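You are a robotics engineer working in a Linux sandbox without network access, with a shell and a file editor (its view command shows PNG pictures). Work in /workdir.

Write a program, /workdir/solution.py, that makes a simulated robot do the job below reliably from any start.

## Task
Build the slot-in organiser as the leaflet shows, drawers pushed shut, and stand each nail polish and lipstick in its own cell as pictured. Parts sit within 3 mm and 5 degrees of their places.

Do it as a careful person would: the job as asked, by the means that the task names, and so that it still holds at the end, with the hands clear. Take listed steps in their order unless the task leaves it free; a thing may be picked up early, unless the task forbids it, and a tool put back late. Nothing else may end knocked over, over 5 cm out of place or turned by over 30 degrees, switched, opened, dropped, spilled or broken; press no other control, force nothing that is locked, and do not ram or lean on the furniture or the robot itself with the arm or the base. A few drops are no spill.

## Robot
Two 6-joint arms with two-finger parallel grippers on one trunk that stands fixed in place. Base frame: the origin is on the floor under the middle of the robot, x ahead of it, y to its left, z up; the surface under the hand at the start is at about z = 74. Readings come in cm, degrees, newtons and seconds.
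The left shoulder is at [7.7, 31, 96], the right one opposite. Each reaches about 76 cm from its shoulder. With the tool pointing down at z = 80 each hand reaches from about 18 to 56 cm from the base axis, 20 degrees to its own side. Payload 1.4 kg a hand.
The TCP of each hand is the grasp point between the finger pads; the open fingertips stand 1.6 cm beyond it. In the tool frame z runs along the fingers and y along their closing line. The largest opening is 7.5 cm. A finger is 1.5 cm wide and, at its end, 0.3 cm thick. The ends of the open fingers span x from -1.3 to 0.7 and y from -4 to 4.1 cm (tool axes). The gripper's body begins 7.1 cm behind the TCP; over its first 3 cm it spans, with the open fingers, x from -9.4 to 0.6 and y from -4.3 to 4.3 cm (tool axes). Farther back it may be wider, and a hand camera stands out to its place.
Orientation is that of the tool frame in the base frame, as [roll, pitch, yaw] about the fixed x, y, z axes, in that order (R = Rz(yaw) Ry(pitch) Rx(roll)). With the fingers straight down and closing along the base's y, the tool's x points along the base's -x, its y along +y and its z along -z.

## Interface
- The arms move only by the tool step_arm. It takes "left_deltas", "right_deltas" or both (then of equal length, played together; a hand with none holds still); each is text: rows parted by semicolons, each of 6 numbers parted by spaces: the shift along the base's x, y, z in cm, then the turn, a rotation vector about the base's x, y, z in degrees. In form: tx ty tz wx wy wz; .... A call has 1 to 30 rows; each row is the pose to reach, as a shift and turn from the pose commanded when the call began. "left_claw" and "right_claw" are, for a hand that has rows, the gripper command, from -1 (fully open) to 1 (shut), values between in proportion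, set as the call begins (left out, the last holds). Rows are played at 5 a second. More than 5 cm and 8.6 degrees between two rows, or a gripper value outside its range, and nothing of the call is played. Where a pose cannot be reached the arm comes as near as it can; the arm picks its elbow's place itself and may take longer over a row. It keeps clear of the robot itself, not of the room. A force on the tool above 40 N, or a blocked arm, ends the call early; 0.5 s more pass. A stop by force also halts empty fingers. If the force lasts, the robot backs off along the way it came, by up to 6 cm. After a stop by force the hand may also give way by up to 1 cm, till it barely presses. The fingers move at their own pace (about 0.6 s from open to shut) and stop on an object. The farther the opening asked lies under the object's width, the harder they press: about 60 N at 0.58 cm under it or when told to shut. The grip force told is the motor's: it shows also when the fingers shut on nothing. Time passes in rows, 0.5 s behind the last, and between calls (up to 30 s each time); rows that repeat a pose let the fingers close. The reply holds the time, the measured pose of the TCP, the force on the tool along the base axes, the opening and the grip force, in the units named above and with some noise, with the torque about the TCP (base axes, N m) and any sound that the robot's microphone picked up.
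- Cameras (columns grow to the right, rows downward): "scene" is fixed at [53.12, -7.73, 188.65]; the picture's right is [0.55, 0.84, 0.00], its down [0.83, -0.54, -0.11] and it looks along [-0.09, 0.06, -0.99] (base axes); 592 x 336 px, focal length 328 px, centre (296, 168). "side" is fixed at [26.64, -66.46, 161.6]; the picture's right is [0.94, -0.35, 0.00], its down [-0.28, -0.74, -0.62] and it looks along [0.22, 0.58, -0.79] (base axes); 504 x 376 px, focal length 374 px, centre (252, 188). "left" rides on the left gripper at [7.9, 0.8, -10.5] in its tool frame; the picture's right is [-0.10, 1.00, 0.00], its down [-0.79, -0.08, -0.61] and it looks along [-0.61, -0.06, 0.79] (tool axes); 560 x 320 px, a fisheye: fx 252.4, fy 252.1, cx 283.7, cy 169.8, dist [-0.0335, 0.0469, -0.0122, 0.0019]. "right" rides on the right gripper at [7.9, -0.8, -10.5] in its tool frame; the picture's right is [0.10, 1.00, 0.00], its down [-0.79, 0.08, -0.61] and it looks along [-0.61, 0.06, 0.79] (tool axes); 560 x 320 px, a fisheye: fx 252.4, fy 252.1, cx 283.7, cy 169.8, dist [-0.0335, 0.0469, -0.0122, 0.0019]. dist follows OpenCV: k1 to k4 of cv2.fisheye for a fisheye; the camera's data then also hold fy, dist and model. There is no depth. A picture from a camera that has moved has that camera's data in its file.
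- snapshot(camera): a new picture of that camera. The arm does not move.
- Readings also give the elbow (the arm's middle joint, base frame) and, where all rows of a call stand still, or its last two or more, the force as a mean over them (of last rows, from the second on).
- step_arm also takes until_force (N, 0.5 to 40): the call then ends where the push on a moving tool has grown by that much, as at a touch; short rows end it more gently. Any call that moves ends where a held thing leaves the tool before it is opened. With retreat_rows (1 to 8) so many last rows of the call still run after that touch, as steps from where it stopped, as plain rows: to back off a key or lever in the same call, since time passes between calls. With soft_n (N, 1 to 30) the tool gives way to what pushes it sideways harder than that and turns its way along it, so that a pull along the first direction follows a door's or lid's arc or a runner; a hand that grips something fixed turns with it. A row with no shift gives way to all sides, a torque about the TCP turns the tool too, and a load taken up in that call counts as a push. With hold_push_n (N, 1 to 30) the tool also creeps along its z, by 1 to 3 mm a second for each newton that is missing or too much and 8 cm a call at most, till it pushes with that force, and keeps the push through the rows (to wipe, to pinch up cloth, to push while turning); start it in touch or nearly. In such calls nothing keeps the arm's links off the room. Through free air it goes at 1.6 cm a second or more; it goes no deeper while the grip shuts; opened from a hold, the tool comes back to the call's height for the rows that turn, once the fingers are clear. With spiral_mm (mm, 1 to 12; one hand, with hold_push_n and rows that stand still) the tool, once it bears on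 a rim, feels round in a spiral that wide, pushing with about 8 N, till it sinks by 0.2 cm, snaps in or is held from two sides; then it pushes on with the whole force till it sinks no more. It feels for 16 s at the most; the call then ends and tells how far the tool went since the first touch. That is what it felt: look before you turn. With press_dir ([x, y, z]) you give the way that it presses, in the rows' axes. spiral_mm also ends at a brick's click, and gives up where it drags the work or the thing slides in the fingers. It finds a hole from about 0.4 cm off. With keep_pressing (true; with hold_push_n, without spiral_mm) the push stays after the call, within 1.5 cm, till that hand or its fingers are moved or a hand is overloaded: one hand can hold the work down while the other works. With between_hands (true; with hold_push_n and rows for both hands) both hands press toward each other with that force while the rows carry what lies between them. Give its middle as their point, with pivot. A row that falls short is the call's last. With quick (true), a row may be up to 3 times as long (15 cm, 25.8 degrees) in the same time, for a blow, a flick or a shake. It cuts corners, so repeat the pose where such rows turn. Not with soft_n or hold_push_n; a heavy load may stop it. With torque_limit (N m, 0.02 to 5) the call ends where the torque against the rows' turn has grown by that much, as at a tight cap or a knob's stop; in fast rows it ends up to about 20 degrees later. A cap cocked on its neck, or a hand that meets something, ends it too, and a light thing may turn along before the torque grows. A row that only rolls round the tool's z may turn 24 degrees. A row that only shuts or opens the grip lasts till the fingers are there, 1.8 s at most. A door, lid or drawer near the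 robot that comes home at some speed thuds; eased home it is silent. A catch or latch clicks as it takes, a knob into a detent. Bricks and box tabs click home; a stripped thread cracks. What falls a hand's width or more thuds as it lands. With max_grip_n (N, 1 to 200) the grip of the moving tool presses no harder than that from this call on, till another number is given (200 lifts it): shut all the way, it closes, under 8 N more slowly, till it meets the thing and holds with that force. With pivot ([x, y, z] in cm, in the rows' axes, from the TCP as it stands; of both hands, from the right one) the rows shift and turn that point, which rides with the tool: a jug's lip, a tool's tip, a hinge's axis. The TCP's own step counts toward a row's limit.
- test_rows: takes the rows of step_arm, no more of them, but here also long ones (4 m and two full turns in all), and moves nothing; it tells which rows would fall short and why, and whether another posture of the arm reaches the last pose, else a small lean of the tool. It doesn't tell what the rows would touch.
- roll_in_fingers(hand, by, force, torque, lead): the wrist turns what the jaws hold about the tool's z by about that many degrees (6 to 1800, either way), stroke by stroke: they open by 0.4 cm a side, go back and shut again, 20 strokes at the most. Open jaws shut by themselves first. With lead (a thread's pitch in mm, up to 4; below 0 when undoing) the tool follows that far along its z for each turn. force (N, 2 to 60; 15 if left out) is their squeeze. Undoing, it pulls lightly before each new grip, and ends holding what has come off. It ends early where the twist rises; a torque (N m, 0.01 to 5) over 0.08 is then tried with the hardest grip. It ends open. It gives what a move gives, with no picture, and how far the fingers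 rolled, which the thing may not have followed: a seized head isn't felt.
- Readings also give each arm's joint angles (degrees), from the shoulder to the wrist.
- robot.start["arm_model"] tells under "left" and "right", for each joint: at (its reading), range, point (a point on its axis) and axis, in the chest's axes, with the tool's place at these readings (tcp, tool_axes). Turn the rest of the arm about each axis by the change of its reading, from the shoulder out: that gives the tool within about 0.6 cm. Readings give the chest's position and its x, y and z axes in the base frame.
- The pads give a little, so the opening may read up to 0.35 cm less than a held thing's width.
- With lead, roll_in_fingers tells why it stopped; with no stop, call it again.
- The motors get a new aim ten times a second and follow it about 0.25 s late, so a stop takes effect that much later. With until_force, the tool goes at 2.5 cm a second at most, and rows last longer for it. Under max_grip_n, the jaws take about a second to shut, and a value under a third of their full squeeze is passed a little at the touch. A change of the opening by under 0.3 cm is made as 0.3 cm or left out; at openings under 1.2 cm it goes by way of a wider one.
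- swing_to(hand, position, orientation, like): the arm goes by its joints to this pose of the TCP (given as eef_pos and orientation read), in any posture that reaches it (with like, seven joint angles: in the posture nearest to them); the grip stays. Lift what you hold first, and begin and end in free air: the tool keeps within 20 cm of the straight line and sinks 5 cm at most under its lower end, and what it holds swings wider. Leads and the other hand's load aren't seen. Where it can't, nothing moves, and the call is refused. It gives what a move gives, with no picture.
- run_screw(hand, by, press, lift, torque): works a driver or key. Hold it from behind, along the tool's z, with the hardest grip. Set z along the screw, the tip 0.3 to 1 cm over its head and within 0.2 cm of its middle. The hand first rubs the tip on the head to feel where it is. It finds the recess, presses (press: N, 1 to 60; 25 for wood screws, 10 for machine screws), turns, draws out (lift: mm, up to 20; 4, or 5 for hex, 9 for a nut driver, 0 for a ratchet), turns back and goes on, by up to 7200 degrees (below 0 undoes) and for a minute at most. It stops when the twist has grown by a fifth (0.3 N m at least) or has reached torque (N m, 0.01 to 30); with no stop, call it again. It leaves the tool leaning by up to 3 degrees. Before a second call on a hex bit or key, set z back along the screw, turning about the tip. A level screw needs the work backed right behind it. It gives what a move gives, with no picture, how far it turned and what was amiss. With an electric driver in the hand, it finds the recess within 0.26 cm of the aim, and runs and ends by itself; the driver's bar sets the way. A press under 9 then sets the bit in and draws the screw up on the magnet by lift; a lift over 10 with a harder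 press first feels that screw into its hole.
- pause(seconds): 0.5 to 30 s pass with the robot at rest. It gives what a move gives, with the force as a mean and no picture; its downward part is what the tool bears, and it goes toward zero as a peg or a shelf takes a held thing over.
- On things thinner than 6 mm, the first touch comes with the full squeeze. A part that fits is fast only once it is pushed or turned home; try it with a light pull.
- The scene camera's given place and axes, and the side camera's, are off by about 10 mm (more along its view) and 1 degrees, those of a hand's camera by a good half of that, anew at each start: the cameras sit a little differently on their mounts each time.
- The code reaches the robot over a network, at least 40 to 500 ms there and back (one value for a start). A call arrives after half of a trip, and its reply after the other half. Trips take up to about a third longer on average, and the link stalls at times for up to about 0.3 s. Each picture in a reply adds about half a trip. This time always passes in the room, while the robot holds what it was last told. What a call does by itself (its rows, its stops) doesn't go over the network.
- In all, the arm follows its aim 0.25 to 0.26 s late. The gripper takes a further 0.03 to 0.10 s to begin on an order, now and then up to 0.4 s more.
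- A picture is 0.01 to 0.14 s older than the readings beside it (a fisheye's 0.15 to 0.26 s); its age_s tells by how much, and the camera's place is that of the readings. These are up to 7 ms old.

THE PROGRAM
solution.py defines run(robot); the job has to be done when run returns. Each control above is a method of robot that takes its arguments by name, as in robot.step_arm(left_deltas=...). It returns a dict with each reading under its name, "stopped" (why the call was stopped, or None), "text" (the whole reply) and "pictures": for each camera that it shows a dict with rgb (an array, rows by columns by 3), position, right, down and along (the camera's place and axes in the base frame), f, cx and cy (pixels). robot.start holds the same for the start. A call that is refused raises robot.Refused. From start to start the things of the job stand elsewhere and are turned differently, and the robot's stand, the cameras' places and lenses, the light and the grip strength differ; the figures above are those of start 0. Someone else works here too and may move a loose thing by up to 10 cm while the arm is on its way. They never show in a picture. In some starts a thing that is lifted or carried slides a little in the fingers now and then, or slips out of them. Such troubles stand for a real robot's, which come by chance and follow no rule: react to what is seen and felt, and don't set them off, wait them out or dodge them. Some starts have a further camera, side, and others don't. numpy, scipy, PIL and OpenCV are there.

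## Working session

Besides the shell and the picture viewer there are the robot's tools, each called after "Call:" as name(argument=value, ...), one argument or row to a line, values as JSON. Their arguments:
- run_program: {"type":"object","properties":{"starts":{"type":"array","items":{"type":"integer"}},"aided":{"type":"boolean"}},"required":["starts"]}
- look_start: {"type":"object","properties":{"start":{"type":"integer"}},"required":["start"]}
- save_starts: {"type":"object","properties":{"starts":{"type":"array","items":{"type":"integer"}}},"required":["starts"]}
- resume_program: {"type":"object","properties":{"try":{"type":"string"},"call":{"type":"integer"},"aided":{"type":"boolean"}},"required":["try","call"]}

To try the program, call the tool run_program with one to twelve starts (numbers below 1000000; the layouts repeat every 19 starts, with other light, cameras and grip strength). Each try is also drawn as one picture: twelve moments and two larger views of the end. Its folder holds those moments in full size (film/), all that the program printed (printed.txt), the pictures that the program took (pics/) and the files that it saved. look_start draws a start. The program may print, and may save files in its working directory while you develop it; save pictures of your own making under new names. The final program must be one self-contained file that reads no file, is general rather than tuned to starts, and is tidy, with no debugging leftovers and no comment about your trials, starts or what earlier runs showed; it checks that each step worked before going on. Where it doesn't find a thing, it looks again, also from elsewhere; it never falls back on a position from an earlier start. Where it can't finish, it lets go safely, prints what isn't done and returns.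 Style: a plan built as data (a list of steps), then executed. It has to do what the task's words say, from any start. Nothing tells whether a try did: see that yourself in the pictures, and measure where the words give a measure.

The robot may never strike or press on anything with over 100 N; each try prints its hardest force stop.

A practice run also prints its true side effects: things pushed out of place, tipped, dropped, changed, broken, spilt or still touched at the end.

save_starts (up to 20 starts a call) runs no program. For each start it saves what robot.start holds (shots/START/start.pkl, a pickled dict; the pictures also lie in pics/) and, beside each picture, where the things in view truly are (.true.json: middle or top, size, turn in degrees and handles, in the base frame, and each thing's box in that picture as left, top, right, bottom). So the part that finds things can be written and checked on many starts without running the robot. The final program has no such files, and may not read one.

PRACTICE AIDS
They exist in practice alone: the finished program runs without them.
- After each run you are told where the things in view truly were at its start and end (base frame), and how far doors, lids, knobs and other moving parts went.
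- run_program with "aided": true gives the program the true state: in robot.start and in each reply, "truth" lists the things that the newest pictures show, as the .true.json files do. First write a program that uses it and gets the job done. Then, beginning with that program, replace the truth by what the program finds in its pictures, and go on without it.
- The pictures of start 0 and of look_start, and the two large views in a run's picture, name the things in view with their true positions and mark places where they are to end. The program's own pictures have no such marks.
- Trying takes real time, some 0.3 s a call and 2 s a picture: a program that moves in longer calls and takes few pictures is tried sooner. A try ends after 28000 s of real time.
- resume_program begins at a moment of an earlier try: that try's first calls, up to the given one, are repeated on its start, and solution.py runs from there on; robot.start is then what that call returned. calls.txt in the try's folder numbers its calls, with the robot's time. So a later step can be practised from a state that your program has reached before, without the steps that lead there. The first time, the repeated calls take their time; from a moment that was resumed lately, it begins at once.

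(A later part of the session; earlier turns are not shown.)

```bash
cd /workdir; cat src/50_arm.py src/80_strokes.py
```

```text
# ----------------------------------------------------------------------------------------------
# The arms
# ----------------------------------------------------------------------------------------------

DOWN = turn(y=180)
LIMITS = np.array([[-148, 173], [-88, 118], [22, 175], [-88, 88], [2, 178], [-118, 118]], float)
UPPER_ARM, FOREARM, ELBOW_SET = 26.4, math.hypot(24.5, 6), math.degrees(math.atan2(6, 24.5))
WRIST = np.array([-4.4, 0, -16.63])
STIFFNESS = np.array([80, 80, 80, 10, 10, 10]) * RAD  # N m for a degree that a joint trails its command
FRICTION = np.array([0.12, 0.33, 0.12, 0.18, 0.2, 0.22])  # degrees that a joint trails as it moves
REST = np.array([-40.0, -15.0, 105.0, 80.0, 90.0, 0.0])


@functools.lru_cache
def hand_balls(opening):
    """Balls (x, y, z, radius) that fill the fingers, the gripper and its camera, in the tool's axes."""
    x0, x1, thick, z = np.array(FINGER)[::-1].T
    balls = []
    for at in (1.4, 0.9, 0.4, -0.3, -1.1, -2.1, -3.3, -4.7, -6.2):
        radius, low, high = np.interp(at, z, thick) / 2, np.interp(at, z, x0), np.interp(at, z, x1)
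        across = np.linspace(low + radius, high - radius, max(3, round((high - low) / (2.2 * radius + 0.3))))
        balls += [(x, side * (opening / 2 + radius), at, radius) for x in across for side in (-1, 1)]
    balls += [(x, y, -8.6, 1.7) for x in (-7.9, -5.6, -3.2, -0.9) for y in (-3.2, -1.1, 1.1, 3.2)]
    balls += [(-4.4, y, -12, 3.6) for y in (-1.5, 1.5)] + [(2, 0, -12.5, 2.4), (5, 0, -13, 2.4), (8.5, 0, -11.5, 2.9)]
    return np.array(balls + [(*WRIST, 4.6)])


BULK = np.array([(x, y, -8.6, 1.7) for x in (-7.9, -0.9) for y in (-3.2, 3.2)] + [(8.5, 0, -11.5, 2.9), (-4.4, 0, -12, 4.6)])


def trunk_gaps(points, radii):
    """The distance from balls to the plate that the arms stand on."""
    ahead, above = points[..., 0] - 16.0, points[..., 2] - 88.5
    return np.hypot(np.maximum(ahead, 0), np.maximum(above, 0)) + np.minimum(np.maximum(ahead, above), 0) - radii


class Arm:
    """One arm: its kinematics, its readings, and how far the hand truly lies from them."""

    def __init__(self, name, start):
        self.name, self.side = name, 1 if name == "right" else -1
        self.foot, self.wall = np.array([6.0, -30.0 * self.side, 96.0]), -100.0 * self.side
        self.take(start)
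        self.aim, self.sent = self.read.copy(), self.read.copy()
        self.joints, self.drag = self.solve(self.read)[0], np.zeros(6)
        self.push, self.spot, self.trim = np.zeros(3), np.zeros(3), np.zeros(3)
        self.lens = Picture(start["pictures"][name])
        self.given_mount = inv(self.read) @ self.lens.T
        self.mount = self.given_mount.copy()
        self.looks, self.errors = np.zeros((0, 4, 4)), np.zeros((0, 6))
        self.doubt = np.diag([0.5, 0.5, 0.5, 2.2, 2.2, 2.2]) ** 2
        self.seen_at = self.read.copy()
        self.holds, self.adrift = None, False

    def take(self, reply):
        """Takes over the readings of a reply."""
        angles = reply[self.name + "_orientation"]
        self.read = pose(reply[self.name + "_eef_pos"], Rotation.from_euler("xyz", angles, degrees=True).as_matrix())
        self.opening = reply[self.name + "_grip_width"]
        self.squeeze = reply[self.name + "_gripper_force"]
        self.force = np.array(reply[self.name + "_wrist_force"], float)

    def solve(self, T):
        """Joint angles for one pose or many, and the slack to the limits of reach (about cm; below 0 if beyond)."""
        R = T[..., :3, :3]
        W = T[..., :3, 3] + R @ WRIST - self.foot
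        phi = np.arctan2(W[..., 1], W[..., 0])
        c, s = np.cos(phi), np.sin(phi)
        out, across = c[..., None] * R[..., 0, :] + s[..., None] * R[..., 1, :], c[..., None] * R[..., 1, :]
        across = across - s[..., None] * R[..., 0, :]
        pitch = np.arctan2(-out[..., 2], -R[..., 2, 2])
        swing, roll = np.arcsin(np.clip(across[..., 2], -1, 1)), np.arctan2(-across[..., 0], across[..., 1])
        r, z = np.hypot(W[..., 0], W[..., 1]) - 2 + 7.4 * np.sin(pitch), W[..., 2] + 7.4 * np.cos(pitch)
        a, b, far = UPPER_ARM, FOREARM, np.hypot(r, z)
        span = np.minimum(far, a + b - 0.15)
        shoulder = np.arctan2(r, z) - np.arccos(np.clip((a * a + span * span - b * b) / (2 * a * span), -1, 1))
        elbow = np.arccos(np.clip((span * span - a * a - b * b) / (2 * a * b), -1, 1)) + ELBOW_SET * RAD
        q = np.stack([self.side * phi, shoulder, elbow, pitch - shoulder - elbow + math.pi,
                      math.pi / 2 - self.side * swing, -self.side * roll], -1) / RAD
        room = np.minimum(q - LIMITS[:, 0] + (0, 0, 90, 0, 0, 0), LIMITS[:, 1] - q).min(-1)
        return q, np.minimum(a + b - far, room / 5)

    def slack(self, T):
        """How far one pose or many are from the limits of reach, from the trunk and from the wall."""
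        bulk = BULK[:, :3] @ np.swapaxes(T[..., :3, :3], -1, -2) + T[..., None, :3, 3]
        gaps = np.minimum(trunk_gaps(bulk, BULK[:, 3]) + 0.5, self.wall_gaps(bulk, BULK[:, 3]) - 1)
        return np.minimum(self.solve(T)[1], gaps.min(-1))

    def wall_gaps(self, points, radii):
        """The distance from balls to the wall at this arm's end of the table; the links need more room there."""
        return self.side * (points[..., 1] - self.wall) - radii - np.where(radii > 4, 5.5, 1)

    def links(self, q):
        """The tool's pose for joint angles, and the places of shoulder, elbow, forearm's end and wrist."""
        plane, pitch = rot((0, 0, self.side * q[0])), q[1] + q[2] + q[3] - 180
        parts = [(0, (2, 0, 0)), (q[1], (0, 0, UPPER_ARM)), (q[1] + q[2] - 90, (24.5, 0, 6)), (pitch, (0, 0, -7.4))]
        points = self.foot + np.cumsum([plane @ rot((0, angle, 0)) @ part for angle, part in parts], 0)
        R = plane @ rot((0, pitch, 0)) @ rot((self.side * (90 - q[4]), 0, 0)) @ rot((0, 0, -self.side * q[5]))
        R = R @ DOWN[:3, :3]
        return pose(points[3] - R @ WRIST, R), points

    def jacobian(self, q):
        """The shift (cm) and turn (degrees) of the tool for a degree of each joint, in the room's axes."""
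        T, points = self.links(q)
        plane = rot((0, 0, self.side * q[0]))
        swing = plane @ rot((0, q[1] + q[2] + q[3] - 180, 0))[:, 0]
        axes = np.array([self.side * UP, *[plane[:, 1]] * 3, -self.side * swing, self.side * T[:3, 2]])
        levers = T[:3, 3] - np.array([self.foot, *points, points[3]])
        return np.vstack([np.cross(axes, levers).T * RAD, axes.T])

    def command(self, read, push, spot):
        """The pose to ask for so that the soft joints get to a reading against their friction, bear what the hand
        holds and push with a force (room axes) at a spot (tool axes)."""
        q = np.clip(self.solve(read)[0], *LIMITS.T)
        self.drag, self.joints = np.clip(self.drag + (q - self.joints) / 0.15, -1, 1), q
        forces = [(push, spot)]
        if self.holds:
            forces.append((self.holds.weight * UP, apply(self.holds.at, self.holds.middle)))
        J = self.jacobian(q)
        torque = sum(force @ J[:3] / RAD + np.cross(read[:3, :3] @ at, force) @ J[3:] for force, at in forces) / 100
        trimmed = self.solve(pose(self.trim) @ read)[0]
        return self.links(np.clip(trimmed + FRICTION * self.drag + torque / STIFFNESS, *LIMITS.T))[0]

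    def balls(self, T, opening):
        """Balls round the hand and the links of the arm, in the room."""
        shoulder, elbow, end, _ = self.links(self.solve(T)[0])[1]
        links = np.vstack([np.linspace(shoulder, elbow, 5)[2:], np.linspace(elbow, end, 6)[1:]])
        return np.vstack([moved(T, hand_balls(round(opening, 1))), np.c_[links, np.full(len(links), 4.6)]])

    def laden(self, T):
        """Balls round the arm as it is now and what it holds, at another pose."""
        load = [moved(T @ self.holds.at, self.holds.balls)] if self.holds else []
        return np.vstack([self.balls(T, self.opening)] + load)

    def plane(self, T):
        """The turn of the plane that the arm works in at a pose."""
        W = apply(T, WRIST) - self.foot
        return rot((0, 0, math.atan2(W[1], W[0]) / RAD))

    def error(self, read):
        """The error to expect at one reading or amid many, in the axes of the arm's plane: near the last look the
        one seen there, else a mean in which recent looks from like poses count most."""
        if not len(self.looks):
            return np.zeros(6)
        unlike = (((self.looks - read.reshape(-1, 4, 4).mean(0))[:, :3] / (1.4, 1.4, 1.4, 15)) ** 2).sum((1, 2))
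        weights = 1 / (0.3 + unlike + np.arange(len(unlike))[::-1] / 60) ** 2
        return self.errors[-1] + ramp(unlike[-1], 0.3, 1.5) * (weights @ self.errors / weights.sum() - self.errors[-1])

    def true(self, read):
        """The true pose for a reading."""
        plane, error = self.plane(read), self.error(read)
        return pose(read[:3, 3] + plane @ error[:3], rot(plane @ error[3:]) @ read[:3, :3])

    def reading(self, true):
        """The readings at which the hand has one true pose or many."""
        read = np.array(true)
        for _ in range(3 if read.ndim == 2 else 1):
            W, error = read[..., :3, 3] + read[..., :3, :3] @ WRIST - self.foot, self.error(read)
            phi = np.arctan2(W[..., 1], W[..., 0])
            c, s, zero = np.cos(phi), np.sin(phi), 0 * phi
            plane = np.stack([c, -s, zero, s, c, zero, zero, zero, zero + 1], -1).reshape(np.shape(phi) + (3, 3))
            read[..., :3, 3] = true[..., :3, 3] - plane @ error[:3]
            read[..., :3, :3] = plane @ rot(-error[3:]) @ np.swapaxes(plane, -1, -2) @ true[..., :3, :3]
        return read

    @property
    def T(self):
        return self.true(self.read)

    def spread(self, wider=1.0):
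        """The covariance of the true pose, in the tool's axes; it grows with the way since the last look."""
        far, angle = np.array(apart(self.seen_at, self.read)) + 8 * (wider - 1)
        shifted, turned = min(0.5, 0.06 + 0.015 * far + 0.005 * angle), min(1.6, 0.2 + 0.025 * far + 0.012 * angle)
        grown = self.doubt + np.diag([shifted] * 3 + [turned] * 3) ** 2 * wider**2
        return rotated(grown, self.read[:3, :3].T @ self.plane(self.read))

    def learn(self, true, covariance):
        """Takes over a true pose that was seen."""
        back = self.plane(self.read).T
        error = np.r_[back @ (true[:3, 3] - self.read[:3, 3]), back @ rotvec(true[:3, :3] @ self.read[:3, :3].T)]
        self.looks, self.errors = np.vstack([self.looks, self.read[None]]), np.vstack([self.errors, error])
        self.doubt, self.seen_at = rotated(covariance, back @ self.read[:3, :3]), self.read.copy()

    def outward(self, T, lean):
        """A pose leant about its TCP so that the fingers point away from the arm's foot."""
        way = unit((T[:3, 3] - self.foot) * (1, 1, 0))
        return about(T[:3, 3], lean * np.cross(way, UP)) @ T

    def within_reach(self, T):
        """A true pose, leant outward as little as it takes to reach it."""
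        leant = np.array([self.outward(T, lean) for lean in range(0, 42, 2)])
        return leant[np.argmax(np.minimum(self.slack(self.reading(leant)), 1.2))]


def paced(start, poses, pace, turning):
    """One pose for each row along a list of poses: at most `pace` cm and `turning` degrees from row to row."""
    poses = [start] + list(poses)
    costs = [max(far / pace, angle / turning, 1e-6) for far, angle in map(apart, poses, poses[1:])]
    marks = np.r_[0, np.cumsum(costs)]
    count = max(1, math.ceil(marks[-1] - 1e-3))
    if count > 3:
        speeds = np.r_[0.3, 0.7, np.ones(count - 2), 0.7, 0.3]
    else:
        speeds = np.ones(count)
    rows = []
    for mark in np.cumsum(speeds) / speeds.sum() * marks[-1]:
        k = min(np.searchsorted(marks, mark), len(costs))
        rows.append(blend(poses[k - 1], poses[k], min(1.0, (mark - marks[k - 1]) / costs[k - 1])))
    return rows




# ----------------------------------------------------------------------------------------------
# How each part is worked into its place. Poses, pushes (N) and spots are in the axes of that place.
# ----------------------------------------------------------------------------------------------

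# The part goes to a pose and pushes there at one of its spots, while it is shaken by so much along and about its
# axes; afterwards that spot has to lie under a height. The first stroke of each list is in free air and is lined up
# by sight.
Stroke = collections.namedtuple("Stroke", "at push spot rows shake under",
                                defaults=((0, 0, 0), (0, 0, 0), 5, (0, 0, 0, 0, 0, 0), np.inf))


def back_panel_strokes(end, face):
    """A lower corner finds the groove, slides to its end, and the rest of the edge follows it down."""
    corner = np.array([10.1 * end, 0.3 * face, 0])
    tilted, pitched = about(corner, (-6 * face, 4 * end, 0)), about(corner, (0, 4 * end, 0))
    return [Stroke(shift(-0.45 * end, -0.3 * face, 1.5) @ tilted),
            Stroke(shift(-0.45 * end, -0.3 * face, 0.7) @ tilted, (0, 0, -1.2), corner),
            Stroke(shift(-0.45 * end, 0.15 * face, 0.4) @ tilted, (0, 0.8 * face, -1.2), corner, 8),
            Stroke(shift(-0.2 * end, 0, 0.1) @ pitched, (0.8 * end, 0, -1.2), corner, 6, under=0.55),
            Stroke(shift(0.1 * end, 0, 0) @ about(corner, (0, 2.6 * end, 0)), (1.0 * end, 0, -1.5), corner, 6),
            Stroke(shift(0.1 * end, 0, 0), (1.0 * end, 0, -3), (0, 0, 0), 12, (0, 0, 0, 2, 0, 1)),
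            Stroke(np.eye(4), (0, 0, -5), (0, 0, 0), 10, (0.1, 0, 0, 1, 0, 0.5))]


def side_panel_strokes(end, face):
    """The panel's body finds the back panel's slot, sinks to its floor, and slides forward till its own slot drops
    over the back panel."""
    joint = np.array([GROOVE_Y - SIDE_Y, 0, 0])
    edge = np.array([2.6, 0.3 * face, 0])
    rolled, pitched = about(edge, (-6 * face, 0, 0)), about(joint, (0, 8, 0))
    return [Stroke(shift(1.0, -0.3 * face, 6.7) @ rolled),
            Stroke(shift(1.0, -0.3 * face, 6.0) @ rolled, (0, 0, -1.0), edge),
            Stroke(shift(1.0, 0.15 * face, 5.8) @ rolled, (0, 1.2 * face, -1.0), edge, 8),
            Stroke(shift(1.0, 0, 5.3), (0, 0, -1.0), edge, 10, (0, 0.15, 0, 1.5, 0, 1), under=5.7),
            Stroke(shift(0.9, 0, 2.9) @ pitched, (0, 0, -0.8), joint, 8, under=3.4),
            Stroke(shift(-0.35, 0, 2.8) @ pitched, (-0.8, 0, -0.8), joint, 14),
            Stroke(shift(0, 0, 2.3), (0, 0, -1.0), joint, 14, (0.1, 0.15, 0, 1.5, 0, 0), under=2.7),
            Stroke(shift(0, 0, 0.7), (0, 0, -1.2), (0, 0, 0), 10, (0, 0, 0, 1, 1, 0), under=1.3),
            Stroke(np.eye(4), (0, 0, -1.2), (0, 0, 0), 24, (0.15, 0, 0, 1, 1, 2.5)),
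            Stroke(np.eye(4), (0, 0, -5), (0, 0, 0), 8, (0, 0, 0, 0.7, 0.7, 0.5))]


def deck_strokes(end, face):
    """The front tips of the side panels find their grooves one after the other, and the grooves' ends; then the
    deck comes down on the back panel."""
    tip, front = np.array([GROOVE_X * end, -4.4, 0]), np.array([0, -4.4, 0])
    tilted, pitched = about(tip, (4, 4 * end, 0)), about(front, (4, 0, 0))
    return [Stroke(shift(0.3 * end, -0.5, 1.3) @ tilted),
            Stroke(shift(0.3 * end, -0.5, 0.45) @ tilted, (0, 0, -1.2), tip),
            Stroke(shift(-0.25 * end, -0.5, 0.3) @ tilted, (-1.2 * end, 0, -1.2), tip, 10),
            Stroke(shift(0, -0.5, 0.15) @ pitched, (0, 0, -1.5), front, 20, (0.2, 0, 0, 0, 0, 0)),
            Stroke(shift(0, 0.1, 0.1) @ pitched, (0, 1.2, -1.2), front, 10),
            Stroke(np.eye(4), (0, 0.5, -2), (0, 2, 0), 24, (0, 0.2, 0, 0, 0, 0.7)),
            Stroke(np.eye(4), (0, 0, -5), (0, 1, 0), 10, (0.1, 0.1, 0, 1, 0.7, 0.4))]


def long_divider_strokes(end, face):
    """One end dips into the well and finds its notch from inside; then the other end is shaken into its own."""
    tip = np.array([8.85 * end, 0, 0])
    pitched = about(tip, (0, 6 * end, 0))
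    return [Stroke(shift(-0.8 * end, 0, 3.0) @ pitched),
            Stroke(shift(-0.8 * end, 0, 1.4) @ pitched),
            Stroke(shift(0.05 * end, 0, 1.4) @ pitched, (1.2 * end, 0, 0), tip + UP, 20, (0, 0.3, 0, 0, 0, 0)),
            Stroke(shift(0.05 * end, 0, 1.4), (1.5 * end, 0, -1), tip, 24, (0, 0, 0, 0, 0, 2)),
            Stroke(np.eye(4), (0, 0, -1.5), (0, 0, 0), 10, (0, 0, 0, 2, 1, 0.5)),
            Stroke(np.eye(4), (0, 0, -5), (0, 0, 0), 6)]


def short_divider_strokes(end, face):
    """The divider's body finds the long divider's slot; one end dips and finds its notch, and the other follows."""
    edge, tip = np.array([0.9 * end, 0.2 * face, 0]), np.array([4.15 * end, 0, 0])
    rolled, pitched = about(edge, (-7 * face, 0, 0)), about(edge, (0, 8 * end, 0))
    return [Stroke(shift(-0.9 * end, -0.2 * face, 3.7) @ rolled),
            Stroke(shift(-0.9 * end, -0.2 * face, 2.9) @ rolled, (0, 0, -1.2), edge),
            Stroke(shift(-0.9 * end, 0.15 * face, 2.7) @ rolled, (0, 1.2 * face, -1.2), edge, 8),
            Stroke(shift(-0.9 * end, 0, 2.1) @ pitched, (0, 0, -1.2), edge, 10, (0, 0.15, 0, 1.5, 0, 1), under=2.7),
            Stroke(shift(0, 0, 2.1) @ pitched, (1.2 * end, 0, 0), tip + UP, 20, (0, 0, 0, 0, 0, 3)),
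            Stroke(shift(0, 0, 1.3), (1.0 * end, 0, -1.2), (0, 0, 0), 14, (0, 0, 0, 1.5, 0, 1.5)),
            Stroke(shift(0, 0, 0.5), (0, 0, -1.2), (0, 0, 0), 16, (0.2, 0, 0, 1.5, 1.5, 0)),
            Stroke(np.eye(4), (0, 0, -5), (0, 0, 0), 8, (0, 0, 0, 1, 1, 1))]


def drawer_strokes(end, face):
    """The drawer's rear edge is set on the base's lip under the deck; one corner leads into the bay and finds its
    side; then the drawer slides in as far as the fingers allow."""
    heel, corner = np.array([0, 4.9, 0]), np.array([4.1 * end, 4.9, 0])
    raised, askew = about(heel, (9, 0, 0)), about(corner, (0, 0, 5 * end))
    return [Stroke(shift(0, -11, 0.6)),
            Stroke(shift(-0.35 * end, -8.55, 0.6) @ raised, (0, 0.2, 0), heel, 10),
            Stroke(shift(-0.35 * end, -8.5, 0.05) @ raised, (0, 0.3, -0.6), heel),
            Stroke(shift(-0.35 * end, -8.3, -0.05) @ askew, (0, 0.2, -0.6), heel, 6),
            Stroke(shift(-0.35 * end, -7.65, -0.05) @ askew, (0, 0.3, -0.5), heel),
            Stroke(shift(0.15 * end, -7.65, -0.05) @ askew, (0.8 * end, 0.2, -0.5), corner, 6),
            Stroke(shift(0.1 * end, -7.3, -0.05), (0.6 * end, 0.5, -0.5), heel, 14, (0.2, 0, 0, 0, 0, 0)),
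            Stroke(shift(0, -6.0, 0), (0, 0.5, -0.3), heel, 10, (0.15, 0, 0, 0, 0, 1)),
            Stroke(shift(0, -3.2, 0), (0, 0.5, 0), heel, 12, (0, 0, 0, 0, 0, 1))]


def bottle_strokes(end, face):
    return [Stroke(shift(z=3.8)), Stroke(shift(z=0.7), rows=7), Stroke(np.eye(4), (0, 0, -2), rows=7)]


STROKES = {BACK: back_panel_strokes, SIDE: side_panel_strokes, DECK: deck_strokes, LONG: long_divider_strokes,
           SHORT: short_divider_strokes, DRAWER: drawer_strokes,
           **{SHAPES[name]: bottle_strokes for name in POLISHES + LIPSTICKS}}


def variants(shape):
    """The lists of strokes for a part, with either end and either face leading."""
    ends = (1, -1) if isinstance(shape, Solid) else (1,)
    faces = (1,) if shape in (DECK, LONG, DRAWER) else ends
    return [STROKES[shape](end, face) for end in ends for face in faces]


def courses(shape):
    return [[stroke.at for stroke in strokes] for strokes in variants(shape)]


def stations(shape):
    """A rough course: where a part is, untilted, at the first and at the last of its strokes."""
    strokes = STROKES[shape](0, 0)
    return [[pose(strokes[0].at[:3, 3]), strokes[-1].at]]


def place_on_base(name):
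    parent, at = PLACES[name]
    return at if parent == "base" else place_on_base(parent) @ at
```

```bash
cd /workdir; cat src/82_handling.py src/88_recover.py src/90_plan.py
```

```text
# ----------------------------------------------------------------------------------------------
# Taking, dragging and setting down
# ----------------------------------------------------------------------------------------------

LIFTED = [[shift(z=2), np.eye(4)]]


class Lost(Failed):
    """A thing is not where it was taken to be."""

    def __init__(self, thing):
        super().__init__(f"the {thing.name} is not where it was")
        self.thing = thing


def company(world, *things):
    """These things, what carries them, and their neighbours."""
    group = list(things) + world.near(things[-1].centre, 7)
    for thing in group:
        if isinstance(thing.on, Thing):
            group.append(thing.on)
    return list(dict.fromkeys(group))


def behold(world, arms, *things):
    """Looks at things and their neighbours; the things have to show."""
    sight = world.look(arms, company(world, *things)).adopt()
    for thing in reversed(things):
        if not sight.sure(thing, pieces=8):
            raise Lost(thing)
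    return sight


def hover(world, arm, thing, at):
    """Brings a hand to a pose given in a thing's axes, by sight."""
    for _ in range(3):
        if arm.slack(arm.reading(thing.T @ at)) < 0:
            raise NoWay(f"the {thing.name} is just out of reach")
        world.glide(arm, [thing.T @ at])
        behold(world, [arm], thing)
        if apart(arm.T, thing.T @ at)[0] < 0.6:
            break


def reach_for(world, arm, thing, grip, push=(0, 0, 0), shut=0.0):
    """Brings the open fingers round a thing, to a grip given in its axes, and shuts them. Gives the hand's pose
    before they shut."""
    ways, up = thing.ways, thing.T[2, :3]
    top = (corners(thing.shape.hull) @ up).max()
    if thing.shape is RACK:
        top = TRAY_FLOOR + (3 if world["middle divider"].on is thing else RAIL)
    closing = unit(grip[:3, 1] - up * (grip[:3, 1] @ up))
    back = unit(closing * (grip[:3, 2] @ closing) - grip[:3, 2])
    depth = (top - apply(grip, TIP * UP) @ up + 0.5) / (back @ up) + 0.3
    make_room(world, arm, [thing.T @ grip])
    approach(world, arm, shift(z=1.5) @ thing.T @ pose((depth + 2.5) * back) @ grip)
    thing.spread = np.maximum(thing.spread, STANDING * (thing.on is None))
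    behold(world, [arm], thing)
    world.grip(arm, ways.opening)
    for aside in (0, 0.2, -0.2):
        hover(world, arm, thing, pose(depth * back + aside * closing) @ grip)
        poses = [thing.T @ pose(far * back + aside * closing) @ grip for far in (depth - 0.6, 0)]
        world.move(arm, poses, 0.6, push=push, spot=TIP * UP)
        before = arm.T
        if arm.read[2, 3] - arm.aim[2, 3] < 0.45:
            world.grip(arm, shut)
            if -0.35 < arm.opening - ways.width < 0.35 + 0.8 * abs(grip[:3, 1] @ up):
                return before
            world.grip(arm, ways.opening)
        world.move(arm, [pose(thing.T[:3, :3] @ back * depth) @ arm.T])
        thing.spread = np.maximum(thing.spread, LEANING * (thing.on is world["rack"]))
    thing.missed.append(grip)
    raise Failed(f"the fingers did not shut on the {thing.name}")


def pick(world, thing, hold):
    """Takes a thing and draws it clear of what it stood on or in."""
    arm, ways, seated = hold.arm, thing.ways, thing.rides_on(world["base"])
    grip = hold.take @ ways.taken[hold.index, hold.slant]
    miss = offset(thing.T @ grip, reach_for(world, arm, thing, grip)) * (1, 0, 1, 0, 1, 0)
    thing.put(arm, inv(ways.held[hold.index] @ step(miss)), IN_HAND, pose(ways.points[hold.index]))
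    arm.holds = thing
    if seated:
        withdraw(world, arm)
    else:
        world.move(arm, [pose(0.9 * ((UP if thing.toppled else thing.T[:3, 2]) + UP)) @ arm.T], 0.5)


def slipped(arm):
    """Whether what a hand is taken to hold has left its fingers."""
    return arm.holds is not None and arm.opening < arm.holds.ways.width / 2


def seat_of(world, thing):
    parent, at = PLACES[thing.name]
    return world[parent].T @ at


def way_out(thing):
    return np.array([0, -1.0, 0]) if thing.shape is DRAWER else UP


def withdraw(world, arm):
    """Draws a held part straight out of its place, to where its strokes begin."""
    thing, seat = arm.holds, seat_of(world, arm.holds)
    back = np.abs(way_out(thing)) * (variants(thing.shape)[0][0].at - inv(seat) @ thing.T)[:3, 3]
    world.move(arm, [pose(seat[:3, :3] @ back) @ arm.T], 0.5)


def let_go(world, arm, on, at, spread):
    """Opens the fingers round what they hold, which now rests at a pose on something, and draws them back."""
    thing, ways, arm.holds = arm.holds, arm.holds.ways, None
    thing.put(on, at, spread)
    world.relax(arm)
    world.grip(arm, ways.width + 1.2)
    world.move(arm, [drawn_back(arm.T)], 0.8)


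def drawn_back(T):
    return shift(z=0.7) @ T @ shift(z=-3.3)


def parking_spots(world, thing):
    """Free places for a part to stand on the table or on the tray, the best first, with their costs."""
    low, high = thing.shape.hull[:, :2] + np.array([[-1], [1]]) * (3 if thing.toppled else 0.9)
    radius = min(2.5, (high - low).min() / 2)
    marks = [np.linspace(a + radius, b - radius, math.ceil((b - a - 2 * radius) / 4 - 1e-6) + 1) for a, b in zip(low, high)]
    feet = np.array([(x, y, 1, radius) for x, y in itertools.product(*marks)])
    yaws = [0] if isinstance(thing.shape, Round) else range(0, 360, 30)
    spots = np.array([flat(x, y, z, yaw) for x in range(26, 66, 2) for y in range(-70, 70, 2)
                      for z in [world.floor((x, y, TABLE))] for yaw in yaws])
    balls, tray = np.vstack([moved(T, feet) for T in spots]), world["tray"]
    gaps = [gaps_to_boxes(balls, other.T, other.shape.hull[None]) for other in world.known() + world.fixtures
            if other not in (thing, tray) and not other.held]
    gaps += [cKDTree(world.kept_free[:, :3]).query(balls[:, :3])[0] - radius - 1, world.on_table(balls) - 3.5]
    inside = (tray.shape.hull[1, :2] - np.abs(apply(inv(tray.T), balls[:, :3])[:, :2])).min(1)
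    gaps += [4 * (np.where(balls[:, 2] > TABLE + 1.25, inside, -inside) - radius)]
    gap = np.min(gaps, 0).reshape(len(spots), -1).min(1)
    spots, gap = spots[gap > 1], gap[gap > 1]
    costs = 6 / gap + 0.04 * np.linalg.norm(spots[:, :3, 3] - thing.centre, axis=1)
    best = np.argsort(costs)[:1500]
    return spots[best], costs[best]


def bring_to(world, thing, spots, costs):
    """Stands a part at the cheapest of some places that a grasp serves; tells whether there was one."""
    ways = thing.ways
    if thing.held:
        poses = spots[:, None] @ ways.turns @ inv(thing.at)
        now = crowding(world, strain(thing.on, poses, 2), poses, ways.width + 1.2, [thing])
        spots, now = spots @ ways.turns[now.argmin(1)], now.min(1)
    else:
        now = np.min([(giving(arm, ways, spots, LIFTED).min(1) + taking(arm, ways, thing.T).min((0, 2)) + ways.costs).min(1)
                      for arm in world.arms], 0)
    for T in spots[np.argsort(costs + now)[:min(8, np.isfinite(costs + now).sum())]]:
        hold = None if thing.held else choose(world, thing, T, LIFTED)
        if hold:
            pick(world, thing, hold)
        if thing.held:
            set_down(world, thing.on, T @ hold.give if hold else T)
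            return True
    return False


def onward(world, ways, spots, goals, course):
    """The costs of carrying a part on from each of some places."""
    return np.min([(giving(arm, ways, spots, LIFTED).min(1) + giving(arm, ways, goals, course).min(-2) + ways.costs).min(1)
                   for arm in world.arms], 0)


def park(world, thing):
    """Stands a part at a free place from which it can be taken to where it belongs. A bottle that lies with its top
    end hemmed in is first laid down in the open."""
    goal = world.site @ place_on_base(thing.name)
    for _ in range(2):
        spots, costs = parking_spots(world, thing)
        later = onward(world, GRASPS[thing.shape], spots, goal, stations(thing.shape))
        later = np.minimum(later, 12 + 0.2 * np.linalg.norm(spots[:, :3, 3] - goal[:3, 3], axis=1))
        if bring_to(world, thing, spots, costs + later):
            return
        if not thing.toppled:
            break
        spots, costs = np.repeat(spots[:60], 12, 0), np.repeat(costs[:60], 12)
        laid = spots @ np.array([turn(z=30 * k) for k in range(len(spots))]) @ lying(thing)
        if not bring_to(world, thing, laid, costs + onward(world, thing.ways, laid, spots, LIFTED)):
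            break
    raise Failed(f"no free place for the {thing.name}")


def set_down(world, arm, T):
    thing = arm.holds
    approach(world, arm, shift(z=2) @ T @ inv(thing.at))
    world.look([arm], company(world, thing)).adopt()
    world.move(arm, [shift(z=0.4) @ T @ inv(thing.at)], 0.6)
    world.move(arm, [T @ inv(thing.at)], 0.15, push=-1.5 * UP)
    let_go(world, arm, None, levelled(thing.T, T, thing.middle), ROUGH / 2)
    behold(world, [arm], thing)


def in_the_way(world, balls, margin=1.0):
    return [thing for thing in world.small() if gaps_to_boxes(balls, thing.T, thing.shape.hull[None]).min() < margin]


def clear(world, balls, but=()):
    """Parks the bottles and drawers that stand among some balls."""
    kept, world.kept_free = world.kept_free, np.vstack([world.kept_free, balls])
    try:
        for thing in in_the_way(world, balls):
            if thing not in but:
                park(world, thing)
    finally:
        world.kept_free = kept


def glide_path(start, goal, via=None, long_way=False):
    """Poses on the table from one to another: straight, or by a point at which all the turning is done."""
    angle = wrap(yaw_of(goal) - yaw_of(start))
    angle -= long_way * math.copysign(360, angle)
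    marks = [np.r_[start[:2, 3], 0], np.r_[goal[:2, 3], angle]]
    if via is not None:
        marks[1:1] = [np.r_[via, 0], np.r_[via, angle]]
    rows = [marks[0]]
    for a, b in zip(marks, marks[1:]):
        rows += list(np.linspace(a, b, math.ceil(np.linalg.norm((b - a) / (2.5, 2.5, 12))) + 1)[1:])
    return np.array([flat(x, y, TABLE, yaw_of(start) + yaw) for x, y, yaw in rows])


def drags(world, thing, path, crowded):
    """The cheapest series of grips that drag a thing along a path: their cost, and for each the arm, the grip and
    the poses."""
    ways, but = GRASPS[thing.shape], [thing, world["middle divider"]] + world.small()
    grips = ways.taken.reshape(-1, 4, 4)
    fixed = (ways.costs[:, None] + ways.slant_costs).ravel() + shyness(thing, grips)
    poses = path[:, None] @ grips
    costs = np.array([strain(arm, poses, 1.5) + fixed for arm in world.arms])
    if crowded:
        costs[costs > np.sort(costs, axis=2)[:, :, 150:151]] = np.inf
        costs = np.array([crowding(world, each, shift(z=0.9) @ poses, ways.opening, but) for each in costs])
    plans = {len(path) - 1: (0.0, [])}
    for first in reversed(range(len(path) - 1)):
        worst, plans[first] = np.maximum.accumulate(costs[:, first:], axis=1), (np.inf, [])
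        for last in range(first + 1, len(path)):
            side, k = np.unravel_index(np.argmin(worst[:, last - first]), worst[:, 0].shape)
            cost = 3 + worst[side, last - first, k] + plans[last][0]
            if cost < plans[first][0]:
                plans[first] = (cost, [(world.arms[side], grips[k], path[first:last + 1])] + plans[last][1])
    return plans[0]


def drag(world, thing, arm, grip, path, pull):
    """Pinches a lip or a rail of a thing and slides it along a path, pulling with so many newtons."""
    riders = [other for other in world.small() if world.floor(other.centre) > TABLE and thing.shape is RACK
              and (np.abs(apply(inv(thing.T), other.centre)[:2]) < thing.shape.hull[1, :2]).all()]
    swept = [moved(T, thing.balls) for T in path]
    hand = np.vstack([moved(T @ grip @ shift(z=-back), hand_balls(OPEN / 2)) for T in path for back in (0, 3)])
    first = len(hand) // len(path)
    clear(world, np.vstack(swept + [hand]), but=set(riders) - set(in_the_way(world, hand[:first], 0.5)))
    riders = [other for other in riders if other.T[2, 3] > TABLE + 0.25]
    press, shut = (3.5, GRASPS[RACK].width - 0.22) if thing.shape is RACK else (1.0, 0.0)
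    reach_for(world, arm, thing, grip, push=-press * UP, shut=shut)
    before, held = thing.T, inv(arm.T) @ thing.T
    way = pull * unit(path[-1][:3, 3] - path[0][:3, 3])
    try:
        world.move(arm, [T @ inv(held) for T in path[1:]], 0.9, 3.5, push=way - press * UP, spot=TIP * UP)
    finally:
        now = arm.T @ held
        thing.put(None, flat(*now[:2, 3], TABLE, yaw_of(now)), ROUGH / 2)
        for other in riders:
            other.put(None, thing.T @ inv(before) @ other.T, ROUGH / 2)
        world.relax(arm)
        world.grip(arm, GRASPS[thing.shape].opening)
        world.move(arm, [arm.within_reach(shift(z=1.5) @ arm.T @ shift(z=-4))])
    behold(world, [arm], thing)


# ----------------------------------------------------------------------------------------------
# Getting over troubles
# ----------------------------------------------------------------------------------------------


def let_fall(world, arm):
    """Notes where a part that has slipped out of a hand may have landed. Tells whether that is its place."""
    thing, arm.holds = arm.holds, None
    parent, at = PLACES[thing.name]
    turned = min(thing.ways.turns, key=lambda T: apart(seat_of(world, thing) @ T, thing.T)[1])
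    miss = offset(seat_of(world, thing) @ turned, thing.T)
    if np.linalg.norm(miss[:2]) < 1 and miss[2] < 4.5 and np.linalg.norm(miss[3:]) < 10:
        thing.unchecked = at @ turned
        thing.put(world[parent], thing.unchecked, LET_GO)
        return True
    thing.put(None, flat(*thing.centre[:2], world.floor(thing.centre), yaw_of(thing.T)), ROUGH)
    return False


def seek(world, thing):
    """Finds a thing anew that is not where it was taken to be."""
    if thing.on is world["rack"]:
        thing.put(thing.on, shift(*RAILS[thing.name][1:], TRAY_FLOOR), LEANING)
    while isinstance(thing.on, Thing):
        thing = thing.on
    if thing.held:
        thing.spread = 1.5 * IN_HAND
    else:
        thing.upset = isinstance(thing.shape, Round)
        locate(world, thing)


def regroup(world, step, trouble, count):
    """Frees the hands after a step has failed so many times, and brings what is known of the room up to date."""
    for arm in filter(slipped, world.arms):
        thing = arm.holds
        if not let_fall(world, arm):
            world.lost.append(thing)
    if isinstance(trouble, Lost) and trouble.thing not in world.lost:
        world.lost.append(trouble.thing)
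    for arm in sorted(world.arms, key=lambda each: -world.gaps(each.laden(each.T)).min()):
        crowded = between_arms(world, arm, [arm.T])[0] < ARMS_APART
        if arm.adrift:
            if not arm.holds:
                world.grip(arm, min(OPEN, arm.opening + 1.2))
            if not crowded:
                world.back_off(arm)
        if not isinstance(trouble, Lost) and not resting(arm):
            world.look([arm], [arm.holds] * bool(arm.holds) + world.near(arm.T[:3, 3])).adopt()
        if not arm.holds and (crowded or count > 2):
            rest(world, arm)
    for arm in world.arms:
        if arm.adrift:
            world.back_off(arm)
        if arm.holds and arm.holds.name not in step.things:
            park(world, arm.holds)
    while world.lost:
        seek(world, world.lost[-1])
        world.lost.pop()


def give_up(world):
    """Sets down what the hands hold, puts the rack back and takes the hands clear, as far as each can be done."""
    chores = [(park, arm.holds) for arm in world.arms if arm.holds]
    chores += [(put_back, world["rack"])] * (world.site is not None) + [(rest, arm) for arm in world.arms]
    for chore, subject in chores:
        try:
            chore(world, subject)
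        except Failed as trouble:
            print(f"Also not done: {trouble}.")


# ----------------------------------------------------------------------------------------------
# The plan
# ----------------------------------------------------------------------------------------------

Step = collections.namedtuple("Step", "words action things")
PLAN = [Step("find the parts", survey, []),
        Step("choose where to build", choose_site, []),
        Step("set the base there", set_base, ["base"]),
        Step("draw the rack near", draw_near, ["rack"]),
        *[Step(f"slot in the {name}", fit_in, [name]) for name in ("back panel", "left side", "right side", "deck")],
        *[Step(words.format(name), action, [name]) for name in DRAWERS
          for words, action in (("slide in the {}", fit_in), ("push the {} shut", push_shut))],
        *[Step(f"slot in the {place} divider", fit_in, [place + " divider"]) for place in ("long", "left", "right", "middle")],
        Step("put the rack back", put_back, ["rack"]),
        *[Step(f"stand the {name} in its cell", fit_in, [name]) for name in POLISHES + LIPSTICKS],
        Step("take the hands clear", stand_back, [])]
ATTEMPTS = 8


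def carry_out(world, step):
    """Does one step; after a trouble it takes stock and tries again."""
    trouble = None
    for count in range(ATTEMPTS):
        try:
            if trouble:
                regroup(world, step, trouble, count)
            return step.action(world, *map(world.things.get, step.things))
        except Failed as error:
            trouble = error
    raise trouble


def run(robot):
    world = World(robot)
    for index, step in enumerate(PLAN):
        try:
            carry_out(world, step)
        except Exception as trouble:
            print(f"Stopped: {trouble}. Not done: " + "; ".join(step.words for step in PLAN[index:]) + ".")
            return give_up(world)
    print("The organiser is built and filled.")
```

```bash
cd /workdir; cat src/85_steps.py
```

```text
# ----------------------------------------------------------------------------------------------
# The steps of the job
# ----------------------------------------------------------------------------------------------

# Room for the organiser, and in front of it for the drawers to go in.
WORK_ROOM = np.array([(x, y, 2, 3.0) for x in np.linspace(-10, 10, 7) for y in np.linspace(-15, 5, 7)])


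KNOB = (0, -5.2, 2.0)

# How far the lower corners of a part may be seen from their places: along x and y, and upward.
LEEWAY = {**{shape: (0.35, 0.4, 0.3) for shape in (BACK, SIDE, DECK, LONG, SHORT)}, DRAWER: (0.6, 1, 0.6),
          **{SHAPES[name]: (0.26, 0.26, 0.6) for name in POLISHES + LIPSTICKS}}


def carrying(world, racks, sites, course_of, margin):
    """The cost of carrying the remaining parts to their places, for each place of the rack and of the organiser."""
    costs = np.zeros((len(racks), len(sites)))
    for name in ["deck", *RAILS, *DRAWERS]:
        thing, by_arm = world[name], []
        if thing.rides_on(world["base"]):
            continue
        starts = racks @ thing.at if thing.on is world["rack"] else thing.T[None]
        for arm in world.arms:
            take = taking(arm, thing.ways, starts, margin).min((1, 3)) + thing.ways.costs
            give = giving(arm, thing.ways, sites @ place_on_base(name), course_of(thing.shape), margin).min(1)
            by_arm.append(((np.minimum(take, 10) if name in DRAWERS else take)[:, None] + give).min(-1))
        costs += np.minimum(*by_arm) / 2
    return costs


def free_sites(world, racks):
    """Places for the organiser beside the trays, with their costs; a base that carries parts stays where it is."""
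    base = world["base"]
    if any(thing.on is base for thing in world.known()):
        return base.T[None], np.zeros(1)
    sites = np.array([base.T] + [flat(x, y, TABLE, yaw) for x in np.arange(33, 52, 1.5) for y in range(-28, 13, 2)
                                 for yaw in range(-135, -44, 15)])
    rim = np.array([(x, y, 0.5, 0.1) for x in np.linspace(-10.7, 10.7, 7) for y in np.linspace(-5.8, 5.8, 4)])
    points = np.array([moved(T, rim) for T in sites])
    blocks = [(T, RACK.hull) for T in racks[[1, -1]]] + [(other.T, other.shape.hull) for other in world.trays() + world.fixtures]
    gap = np.min([gaps_to_boxes(points.reshape(-1, 4), T, hull[None]).reshape(len(sites), -1).min(1) for T, hull in blocks], 0)
    free = (gap > 1.5) & (world.on_table(points).min(1) > 1.5) & (sites[:, 0, 1] > 0.6)
    return sites[free], 4 / gap[free] + [0.7 * len(in_the_way(world, moved(T, WORK_ROOM))) for T in sites[free]]


def choose_site(world):
    """Decides where the organiser is to stand and how far the rack is to be drawn near, so that every part can be
    carried straight to its place."""
    rack = world["rack"]
    racks = np.array([rack.T] + [world.rack_home @ shift(y=-pull) for pull in np.arange(0, 18, 1.5)])
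    racks = racks[world.on_table(racks[:, :3, 3]) > 6]
    pulls = np.array([apart(rack.T, T)[0] for T in racks])
    sites, costs = free_sites(world, racks)
    costs = costs + np.where(pulls > 0.1, 2 + 0.2 * pulls, 0)[:, None]
    for margin in (AMPLE, (AMPLE + SPARE) / 2, SPARE):
        best = np.argsort((costs + carrying(world, racks, sites, stations, margin)).min(0))[:40]
        total = costs[:, best] + carrying(world, racks, sites[best], courses, margin)
        if np.isfinite(total).any():
            near, site = np.unravel_index(np.argmin(total), total.shape)
            world.site, world.rack_near = sites[best[site]], racks[near]
            swept = [moved(T, rack.balls) for T in racks[:max(near, 1) + 1]]
            world.kept_free = np.vstack([moved(world.site, WORK_ROOM)] + swept)
            return
    raise Failed("there is no place for the organiser that the hands can reach")


def slide(world, thing, goal, pull, within, vias=(None,)):
    """Drags a thing over the table till it is within so many cm and degrees of a goal."""
    fixed = [thing] + world.small() + [other for other in world.known() if other.on is thing]
    fixed += world.fixtures * (thing.shape is RACK)
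    for _ in range(5):
        if (np.array(apart(thing.T, goal)) < within).all():
            return
        paths = [glide_path(thing.T, goal, via, long_way) for via in vias for long_way in (False, True)[:len(vias)]]
        rooms = [world.room(shift(z=0.2) @ path, thing.balls + (0, 0, 0.5, 0), fixed) for path in paths]
        ranked = [(drags(world, thing, path, False)[0] + 0.1 * len(path) + 0.7 * len(in_the_way(
            world, np.vstack([moved(T, thing.balls) for T in path]))), k)
                  for k, (path, room) in enumerate(zip(paths, rooms)) if room.min() > min(0.6, room[0] - 0.2, room[-1] - 0.2)]
        plans = (drags(world, thing, paths[k], True) for _, k in sorted(ranked)[:6])
        plan = next((plan for cost, plan in plans if np.isfinite(cost)), None)
        if not plan:
            raise Failed(f"the {thing.name} cannot be dragged to its place")
        drag(world, thing, *plan[0], pull)
    raise Failed(f"the {thing.name} does not follow the hand")


def set_base(world, base):
    """Drags the base to the site, and clears the room round it."""
    x, y = world.site[:2, 3]
    vias = [None, base.T[:2, 3]] + [(x + dx, y + dy) for dx in (0, 3, 7) for dy in (-5, 0, 5)]
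    slide(world, base, world.site, 2.0, (1.3, 5), vias)
    world.site = base.T
    clear(world, moved(base.T, WORK_ROOM))


def draw_near(world, rack):
    slide(world, rack, world.rack_near, 5.5, (1.3, 6))


def put_back(world, rack):
    far = apart(rack.T, world.rack_home)[0]
    if far > 3:
        slide(world, rack, blend(world.rack_home, rack.T, 1.5 / far), 5.5, (1.5, 10))


def fetch(world, thing):
    """Takes a thing in a grasp that also serves at its place; what hinders that is moved first."""
    for _ in range(5):
        if thing.toppled:
            park(world, thing)
        if thing.held:
            return
        carry = functools.partial(choose, world, thing, seat_of(world, thing), courses(thing.shape))
        hold = carry() or thing not in world.small() and carry(margin=BARELY)
        if hold:
            return pick(world, thing, hold)
        hold, ways = carry(but=world.small()), thing.ways
        if hold:
            poses = [thing.T @ hold.take @ ways.taken[hold.index, hold.slant],
                     seat_of(world, thing) @ hold.give @ ways.held[hold.index]]
            clear(world, np.vstack([moved(T, hand_balls(ways.opening)) for T in poses]), but=[thing])
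        elif thing in world.small():
            park(world, thing)
        else:
            choose_site(world)
            set_base(world, world["base"])
            draw_near(world, world["rack"])
    raise Failed(f"the {thing.name} cannot be carried to its place")


def best_strokes(world, arm, thing):
    """The strokes and the turn of the held part that suit the arm and leave the most room."""
    ways, seat, choices = thing.ways, seat_of(world, thing), []
    for strokes, turned in itertools.product(variants(thing.shape), ways.turns):
        poses = np.array([seat @ stroke.at @ turned @ inv(thing.at) for stroke in strokes])
        cost = crowding(world, 3 * strain(arm, poses, margin=BARELY), poses, ways.width + 1.2, [thing]).max()
        lever = np.linalg.norm(apply(turned, thing.pivot[:3, 3])[:2] - np.array(strokes[2].spot)[:2])
        choices.append((cost + 0.05 * lever, strokes, turned))
    choices = sorted((choice for choice in choices if np.isfinite(choice[0])), key=lambda choice: choice[0])
    if not choices:
        park(world, thing)
        raise Failed(f"the {thing.name} was held in a way that does not reach its place")
    choices = [choice for choice in choices if np.allclose(choice[2], choices[0][2])]
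    thing.attempts += 1
    return choices[(thing.attempts - 1) % len(choices)][1:]


def work_in(world, arm, seat, turned, stroke):
    """Plays one stroke."""
    thing, shake, push = arm.holds, np.array(stroke.shake, float), np.array(stroke.push, float)
    to_tool = turned @ inv(thing.at)
    start = inv(seat) @ arm.true(arm.aim) @ inv(to_tool)
    rows = np.arange(1, stroke.rows + 1)
    lead = stroke.rows if not shake.any() else max(4, stroke.rows // 2)
    swings = shake * np.sin(2 * math.pi * rows[:, None] / (11, 9, 5, 5, 6, 12)) * ramp(stroke.rows - rows, 0, 2)[:, None]
    poses = [blend(start, stroke.at, min(1, row / lead)) @ about(stroke.spot, swing[3:]) @ pose(swing[:3])
             for row, swing in zip(rows, swings)]
    nudges = min(0.8, 0.5 * np.linalg.norm(push)) * unit(np.diff(swings[:, :3], axis=0, prepend=0).round(3))
    world.play(arm, [arm.reading(seat @ T @ to_tool) for T in poses], seat[:3, :3] @ push,
               apply(inv(to_tool), stroke.spot), rest=1, nudges=nudges @ seat[:3, :3].T)
    spot = apply(inv(seat) @ thing.T @ inv(turned), stroke.spot)
    lag, leeway = apply(stroke.at, stroke.spot) - spot, 1.0 + np.linalg.norm(arm.sent[:3, 3] - arm.aim[:3, 3] - arm.trim)
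    if spot[2] > stroke.under or np.linalg.norm(lag) > leeway or (lag * np.sign(push)).max() > 0.9:
        raise Failed(f"the {thing.name} did not slip in")


def broadside(world, thing):
    """The direction from which a flat part shows best in its place."""
    return seat_of(world, thing)[:3, 1] if thing.name in RAILS else None


def watch(world, arm, thing, spare):
    """Brings the other hand's camera to bear on the held part and its place, if there is room for it."""
    other, across = world.other(arm), broadside(world, thing)
    points = np.vstack([top_points(thing), apply(seat_of(world, thing), corners(thing.shape.hull)[1::2] + 0.1 * UP)])
    try:
        return [arm, look_from(world, [other], points, far=24, height=40, across=across, spare=spare)]
    except NoWay:
        return [arm]


def misfit(thing, T):
    """How far a part is from a pose, in units of its leeway. A bottle gets more of it with each attempt."""
    feet, leeway = corners(thing.shape.hull)[::2], np.array(LEEWAY[thing.shape])
    if isinstance(thing.shape, Round):
        feet, leeway = np.zeros((1, 3)), leeway + 0.12 * max(0, thing.attempts - 2) * (1 - UP)
    miss = apply(inv(T) @ thing.T, feet) - feet
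    return (np.c_[np.abs(miss[:, :2]), miss[:, 2]] / leeway).max()


def confirm(world, eyes, thing):
    """Makes sure that a part which was let go sits in its place; looks again from elsewhere before it tells
    otherwise."""
    base, parent, at, trouble = world["base"], thing.on, thing.unchecked, Lost(thing)
    for height in [None] * bool(eyes) + [55, 35]:
        if height:
            eyes = [look_from(world, world.arms, top_points(thing), height=height, across=broadside(world, thing))]
        base.spread = np.maximum(base.spread, STANDING)
        thing.spread = STANDING if isinstance(thing.shape, Round) else LET_GO
        if world.look(eyes, company(world, thing, parent)).adopt().sure(thing, 10):
            trouble = Failed(f"the {thing.name} does not sit in its place") if misfit(thing, parent.T @ at) > 1 else None
            if not trouble:
                break
    thing.unchecked = None
    if trouble:
        raise trouble
    thing.put(parent, thing.at if isinstance(thing.shape, Round) else at, SEATED)


def line_up(world, eyes, thing, at):
    """Brings a held part to a pose over its place, by sight."""
    for _ in range(3):
        world.glide(thing.on, [seat_of(world, thing) @ at @ inv(thing.at)], 0.6, 2)
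        behold(world, eyes, thing, world[PLACES[thing.name][0]])
        miss = offset(seat_of(world, thing) @ at, thing.T)
        if np.linalg.norm(miss[:3] * (1, 1, 0.6)) < 0.25 and np.linalg.norm(miss[3:]) < 1.5:
            break


def centre_bottle(world, eyes, thing, turned, strokes):
    """Looks at a held bottle that bears on the floor of its cell, and sets it down anew till it is in the middle."""
    arm, bias = thing.on, np.zeros(3)
    for count in range(3):
        for stroke in strokes if count else ():
            work_in(world, arm, seat_of(world, thing) @ pose(bias), turned, stroke)
        thing.at = inv(arm.T) @ shift(z=-offset(seat_of(world, thing), thing.T)[2]) @ thing.T
        thing.spread = ON_FLOOR
        behold(world, eyes, thing, world["deck"])
        miss = offset(seat_of(world, thing), thing.T)[:3] * (1, 1, 0)
        if np.linalg.norm(miss) < 0.15:
            return
        bias -= 0.7 * count * miss


def resting_at(thing, parent, at):
    """The pose on another part at which a part will rest that is let go near a pose on it."""
    now = inv(parent.T) @ thing.T
    return levelled(now, at, np.zeros(3)) if isinstance(thing.shape, Round) else now


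def fit_in(world, thing):
    """Fetches a part, works it into its place and lets go of it there."""
    parent, base = world[PLACES[thing.name][0]], world["base"]
    if thing.unchecked is not None:
        return confirm(world, [], thing)
    fetch(world, thing)
    arm = thing.on
    strokes, turned = best_strokes(world, arm, thing)
    first, last = (seat_of(world, thing) @ strokes[k].at @ turned @ inv(thing.at) for k in (0, -1))
    make_room(world, arm, [first, last])
    approach(world, arm, shift(z=0.4 + way_out(thing)[2]) @ first)
    eyes, at = watch(world, arm, thing, [first, last, drawn_back(last)]), PLACES[thing.name][1] @ strokes[-1].at @ turned
    base.spread = np.maximum(base.spread, STANDING)
    behold(world, eyes, thing, parent)
    line_up(world, eyes, thing, strokes[0].at @ turned)
    try:
        for stroke in strokes[1:]:
            work_in(world, arm, seat_of(world, thing), turned, stroke)
        base.spread = np.maximum(base.spread, STANDING)
        if isinstance(thing.shape, Round):
            centre_bottle(world, eyes, thing, turned, strokes[1:])
        elif not world.look(eyes, company(world, thing, parent)).adopt().sure(parent):
            raise Lost(parent)
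        if misfit(thing, parent.T @ at) > 1:
            raise Failed(f"the {thing.name} did not go home")
    except Failed:
        if not slipped(arm):
            thing.spread = IN_HAND
            world.relax(arm)
            withdraw(world, arm)
        raise
    thing.unchecked = at
    let_go(world, arm, parent, resting_at(thing, parent, at), LET_GO)
    confirm(world, eyes, thing)


def stand_back(world):
    for arm in world.arms:
        rest(world, arm)


def push_shut(world, drawer):
    """Pushes a drawer home by its knob, with the tips of the shut fingers."""
    base, ways = world["base"], []
    for arm, yaw, lean, slant in itertools.product(world.arms, (0, 180), range(-30, 31, 10), (22, 28, 34)):
        tips = grasp(KNOB, yaw, lean, -slant if yaw else slant)
        poses = np.array([drawer.T @ shift(y=-1.5) @ tips, seat_of(world, drawer) @ tips])
        cost = crowding(world, strain(arm, poses, 3), poses, 0.0, [drawer]).max()
        ways.append((cost + (lean / 18) ** 2 + 0.03 * apart(arm.T, poses[0])[0] + 0.01 * apart(arm.T, poses[0])[1], arm, tips))
    cost, arm, tips = min(ways, key=lambda way: way[0])
    if not np.isfinite(cost):
        raise Failed(f"the knob of the {drawer.name} is out of reach")
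    make_room(world, arm, [drawer.T @ shift(y=-2.5) @ tips, seat_of(world, drawer) @ tips])
    approach(world, arm, drawer.T @ shift(0, -2.5, 4) @ tips)
    base.spread, drawer.spread = np.maximum(base.spread, STANDING), RUNNING
    behold(world, [arm], base)
    world.grip(arm, 0)
    for push in (0.5, 1.2, 2.0):
        world.glide(arm, [drawer.T @ shift(y=-1.2) @ tips])
        world.look([arm], company(world, base, drawer)).adopt()
        seat = seat_of(world, drawer)
        world.move(arm, [seat @ shift(y=0.15) @ tips], 0.3, rest=4, push=push * seat[:3, 1], spot=TIP * UP)
        drawer.at, base.spread = PLACES[drawer.name][1], np.maximum(base.spread, STANDING)
        try:
            behold(world, [arm], base)
        finally:
            gap = max(0.0, -offset(seat_of(world, drawer), arm.T @ inv(tips))[1])
            world.move(arm, [seat @ shift(0, -2.5 - gap, 1) @ tips], 0.6)
        drawer.put(base, PLACES[drawer.name][1] @ shift(y=-gap), SEATED)
        if gap < 0.15:
            return rest(world, arm)
    raise Failed(f"the {drawer.name} does not shut")
```

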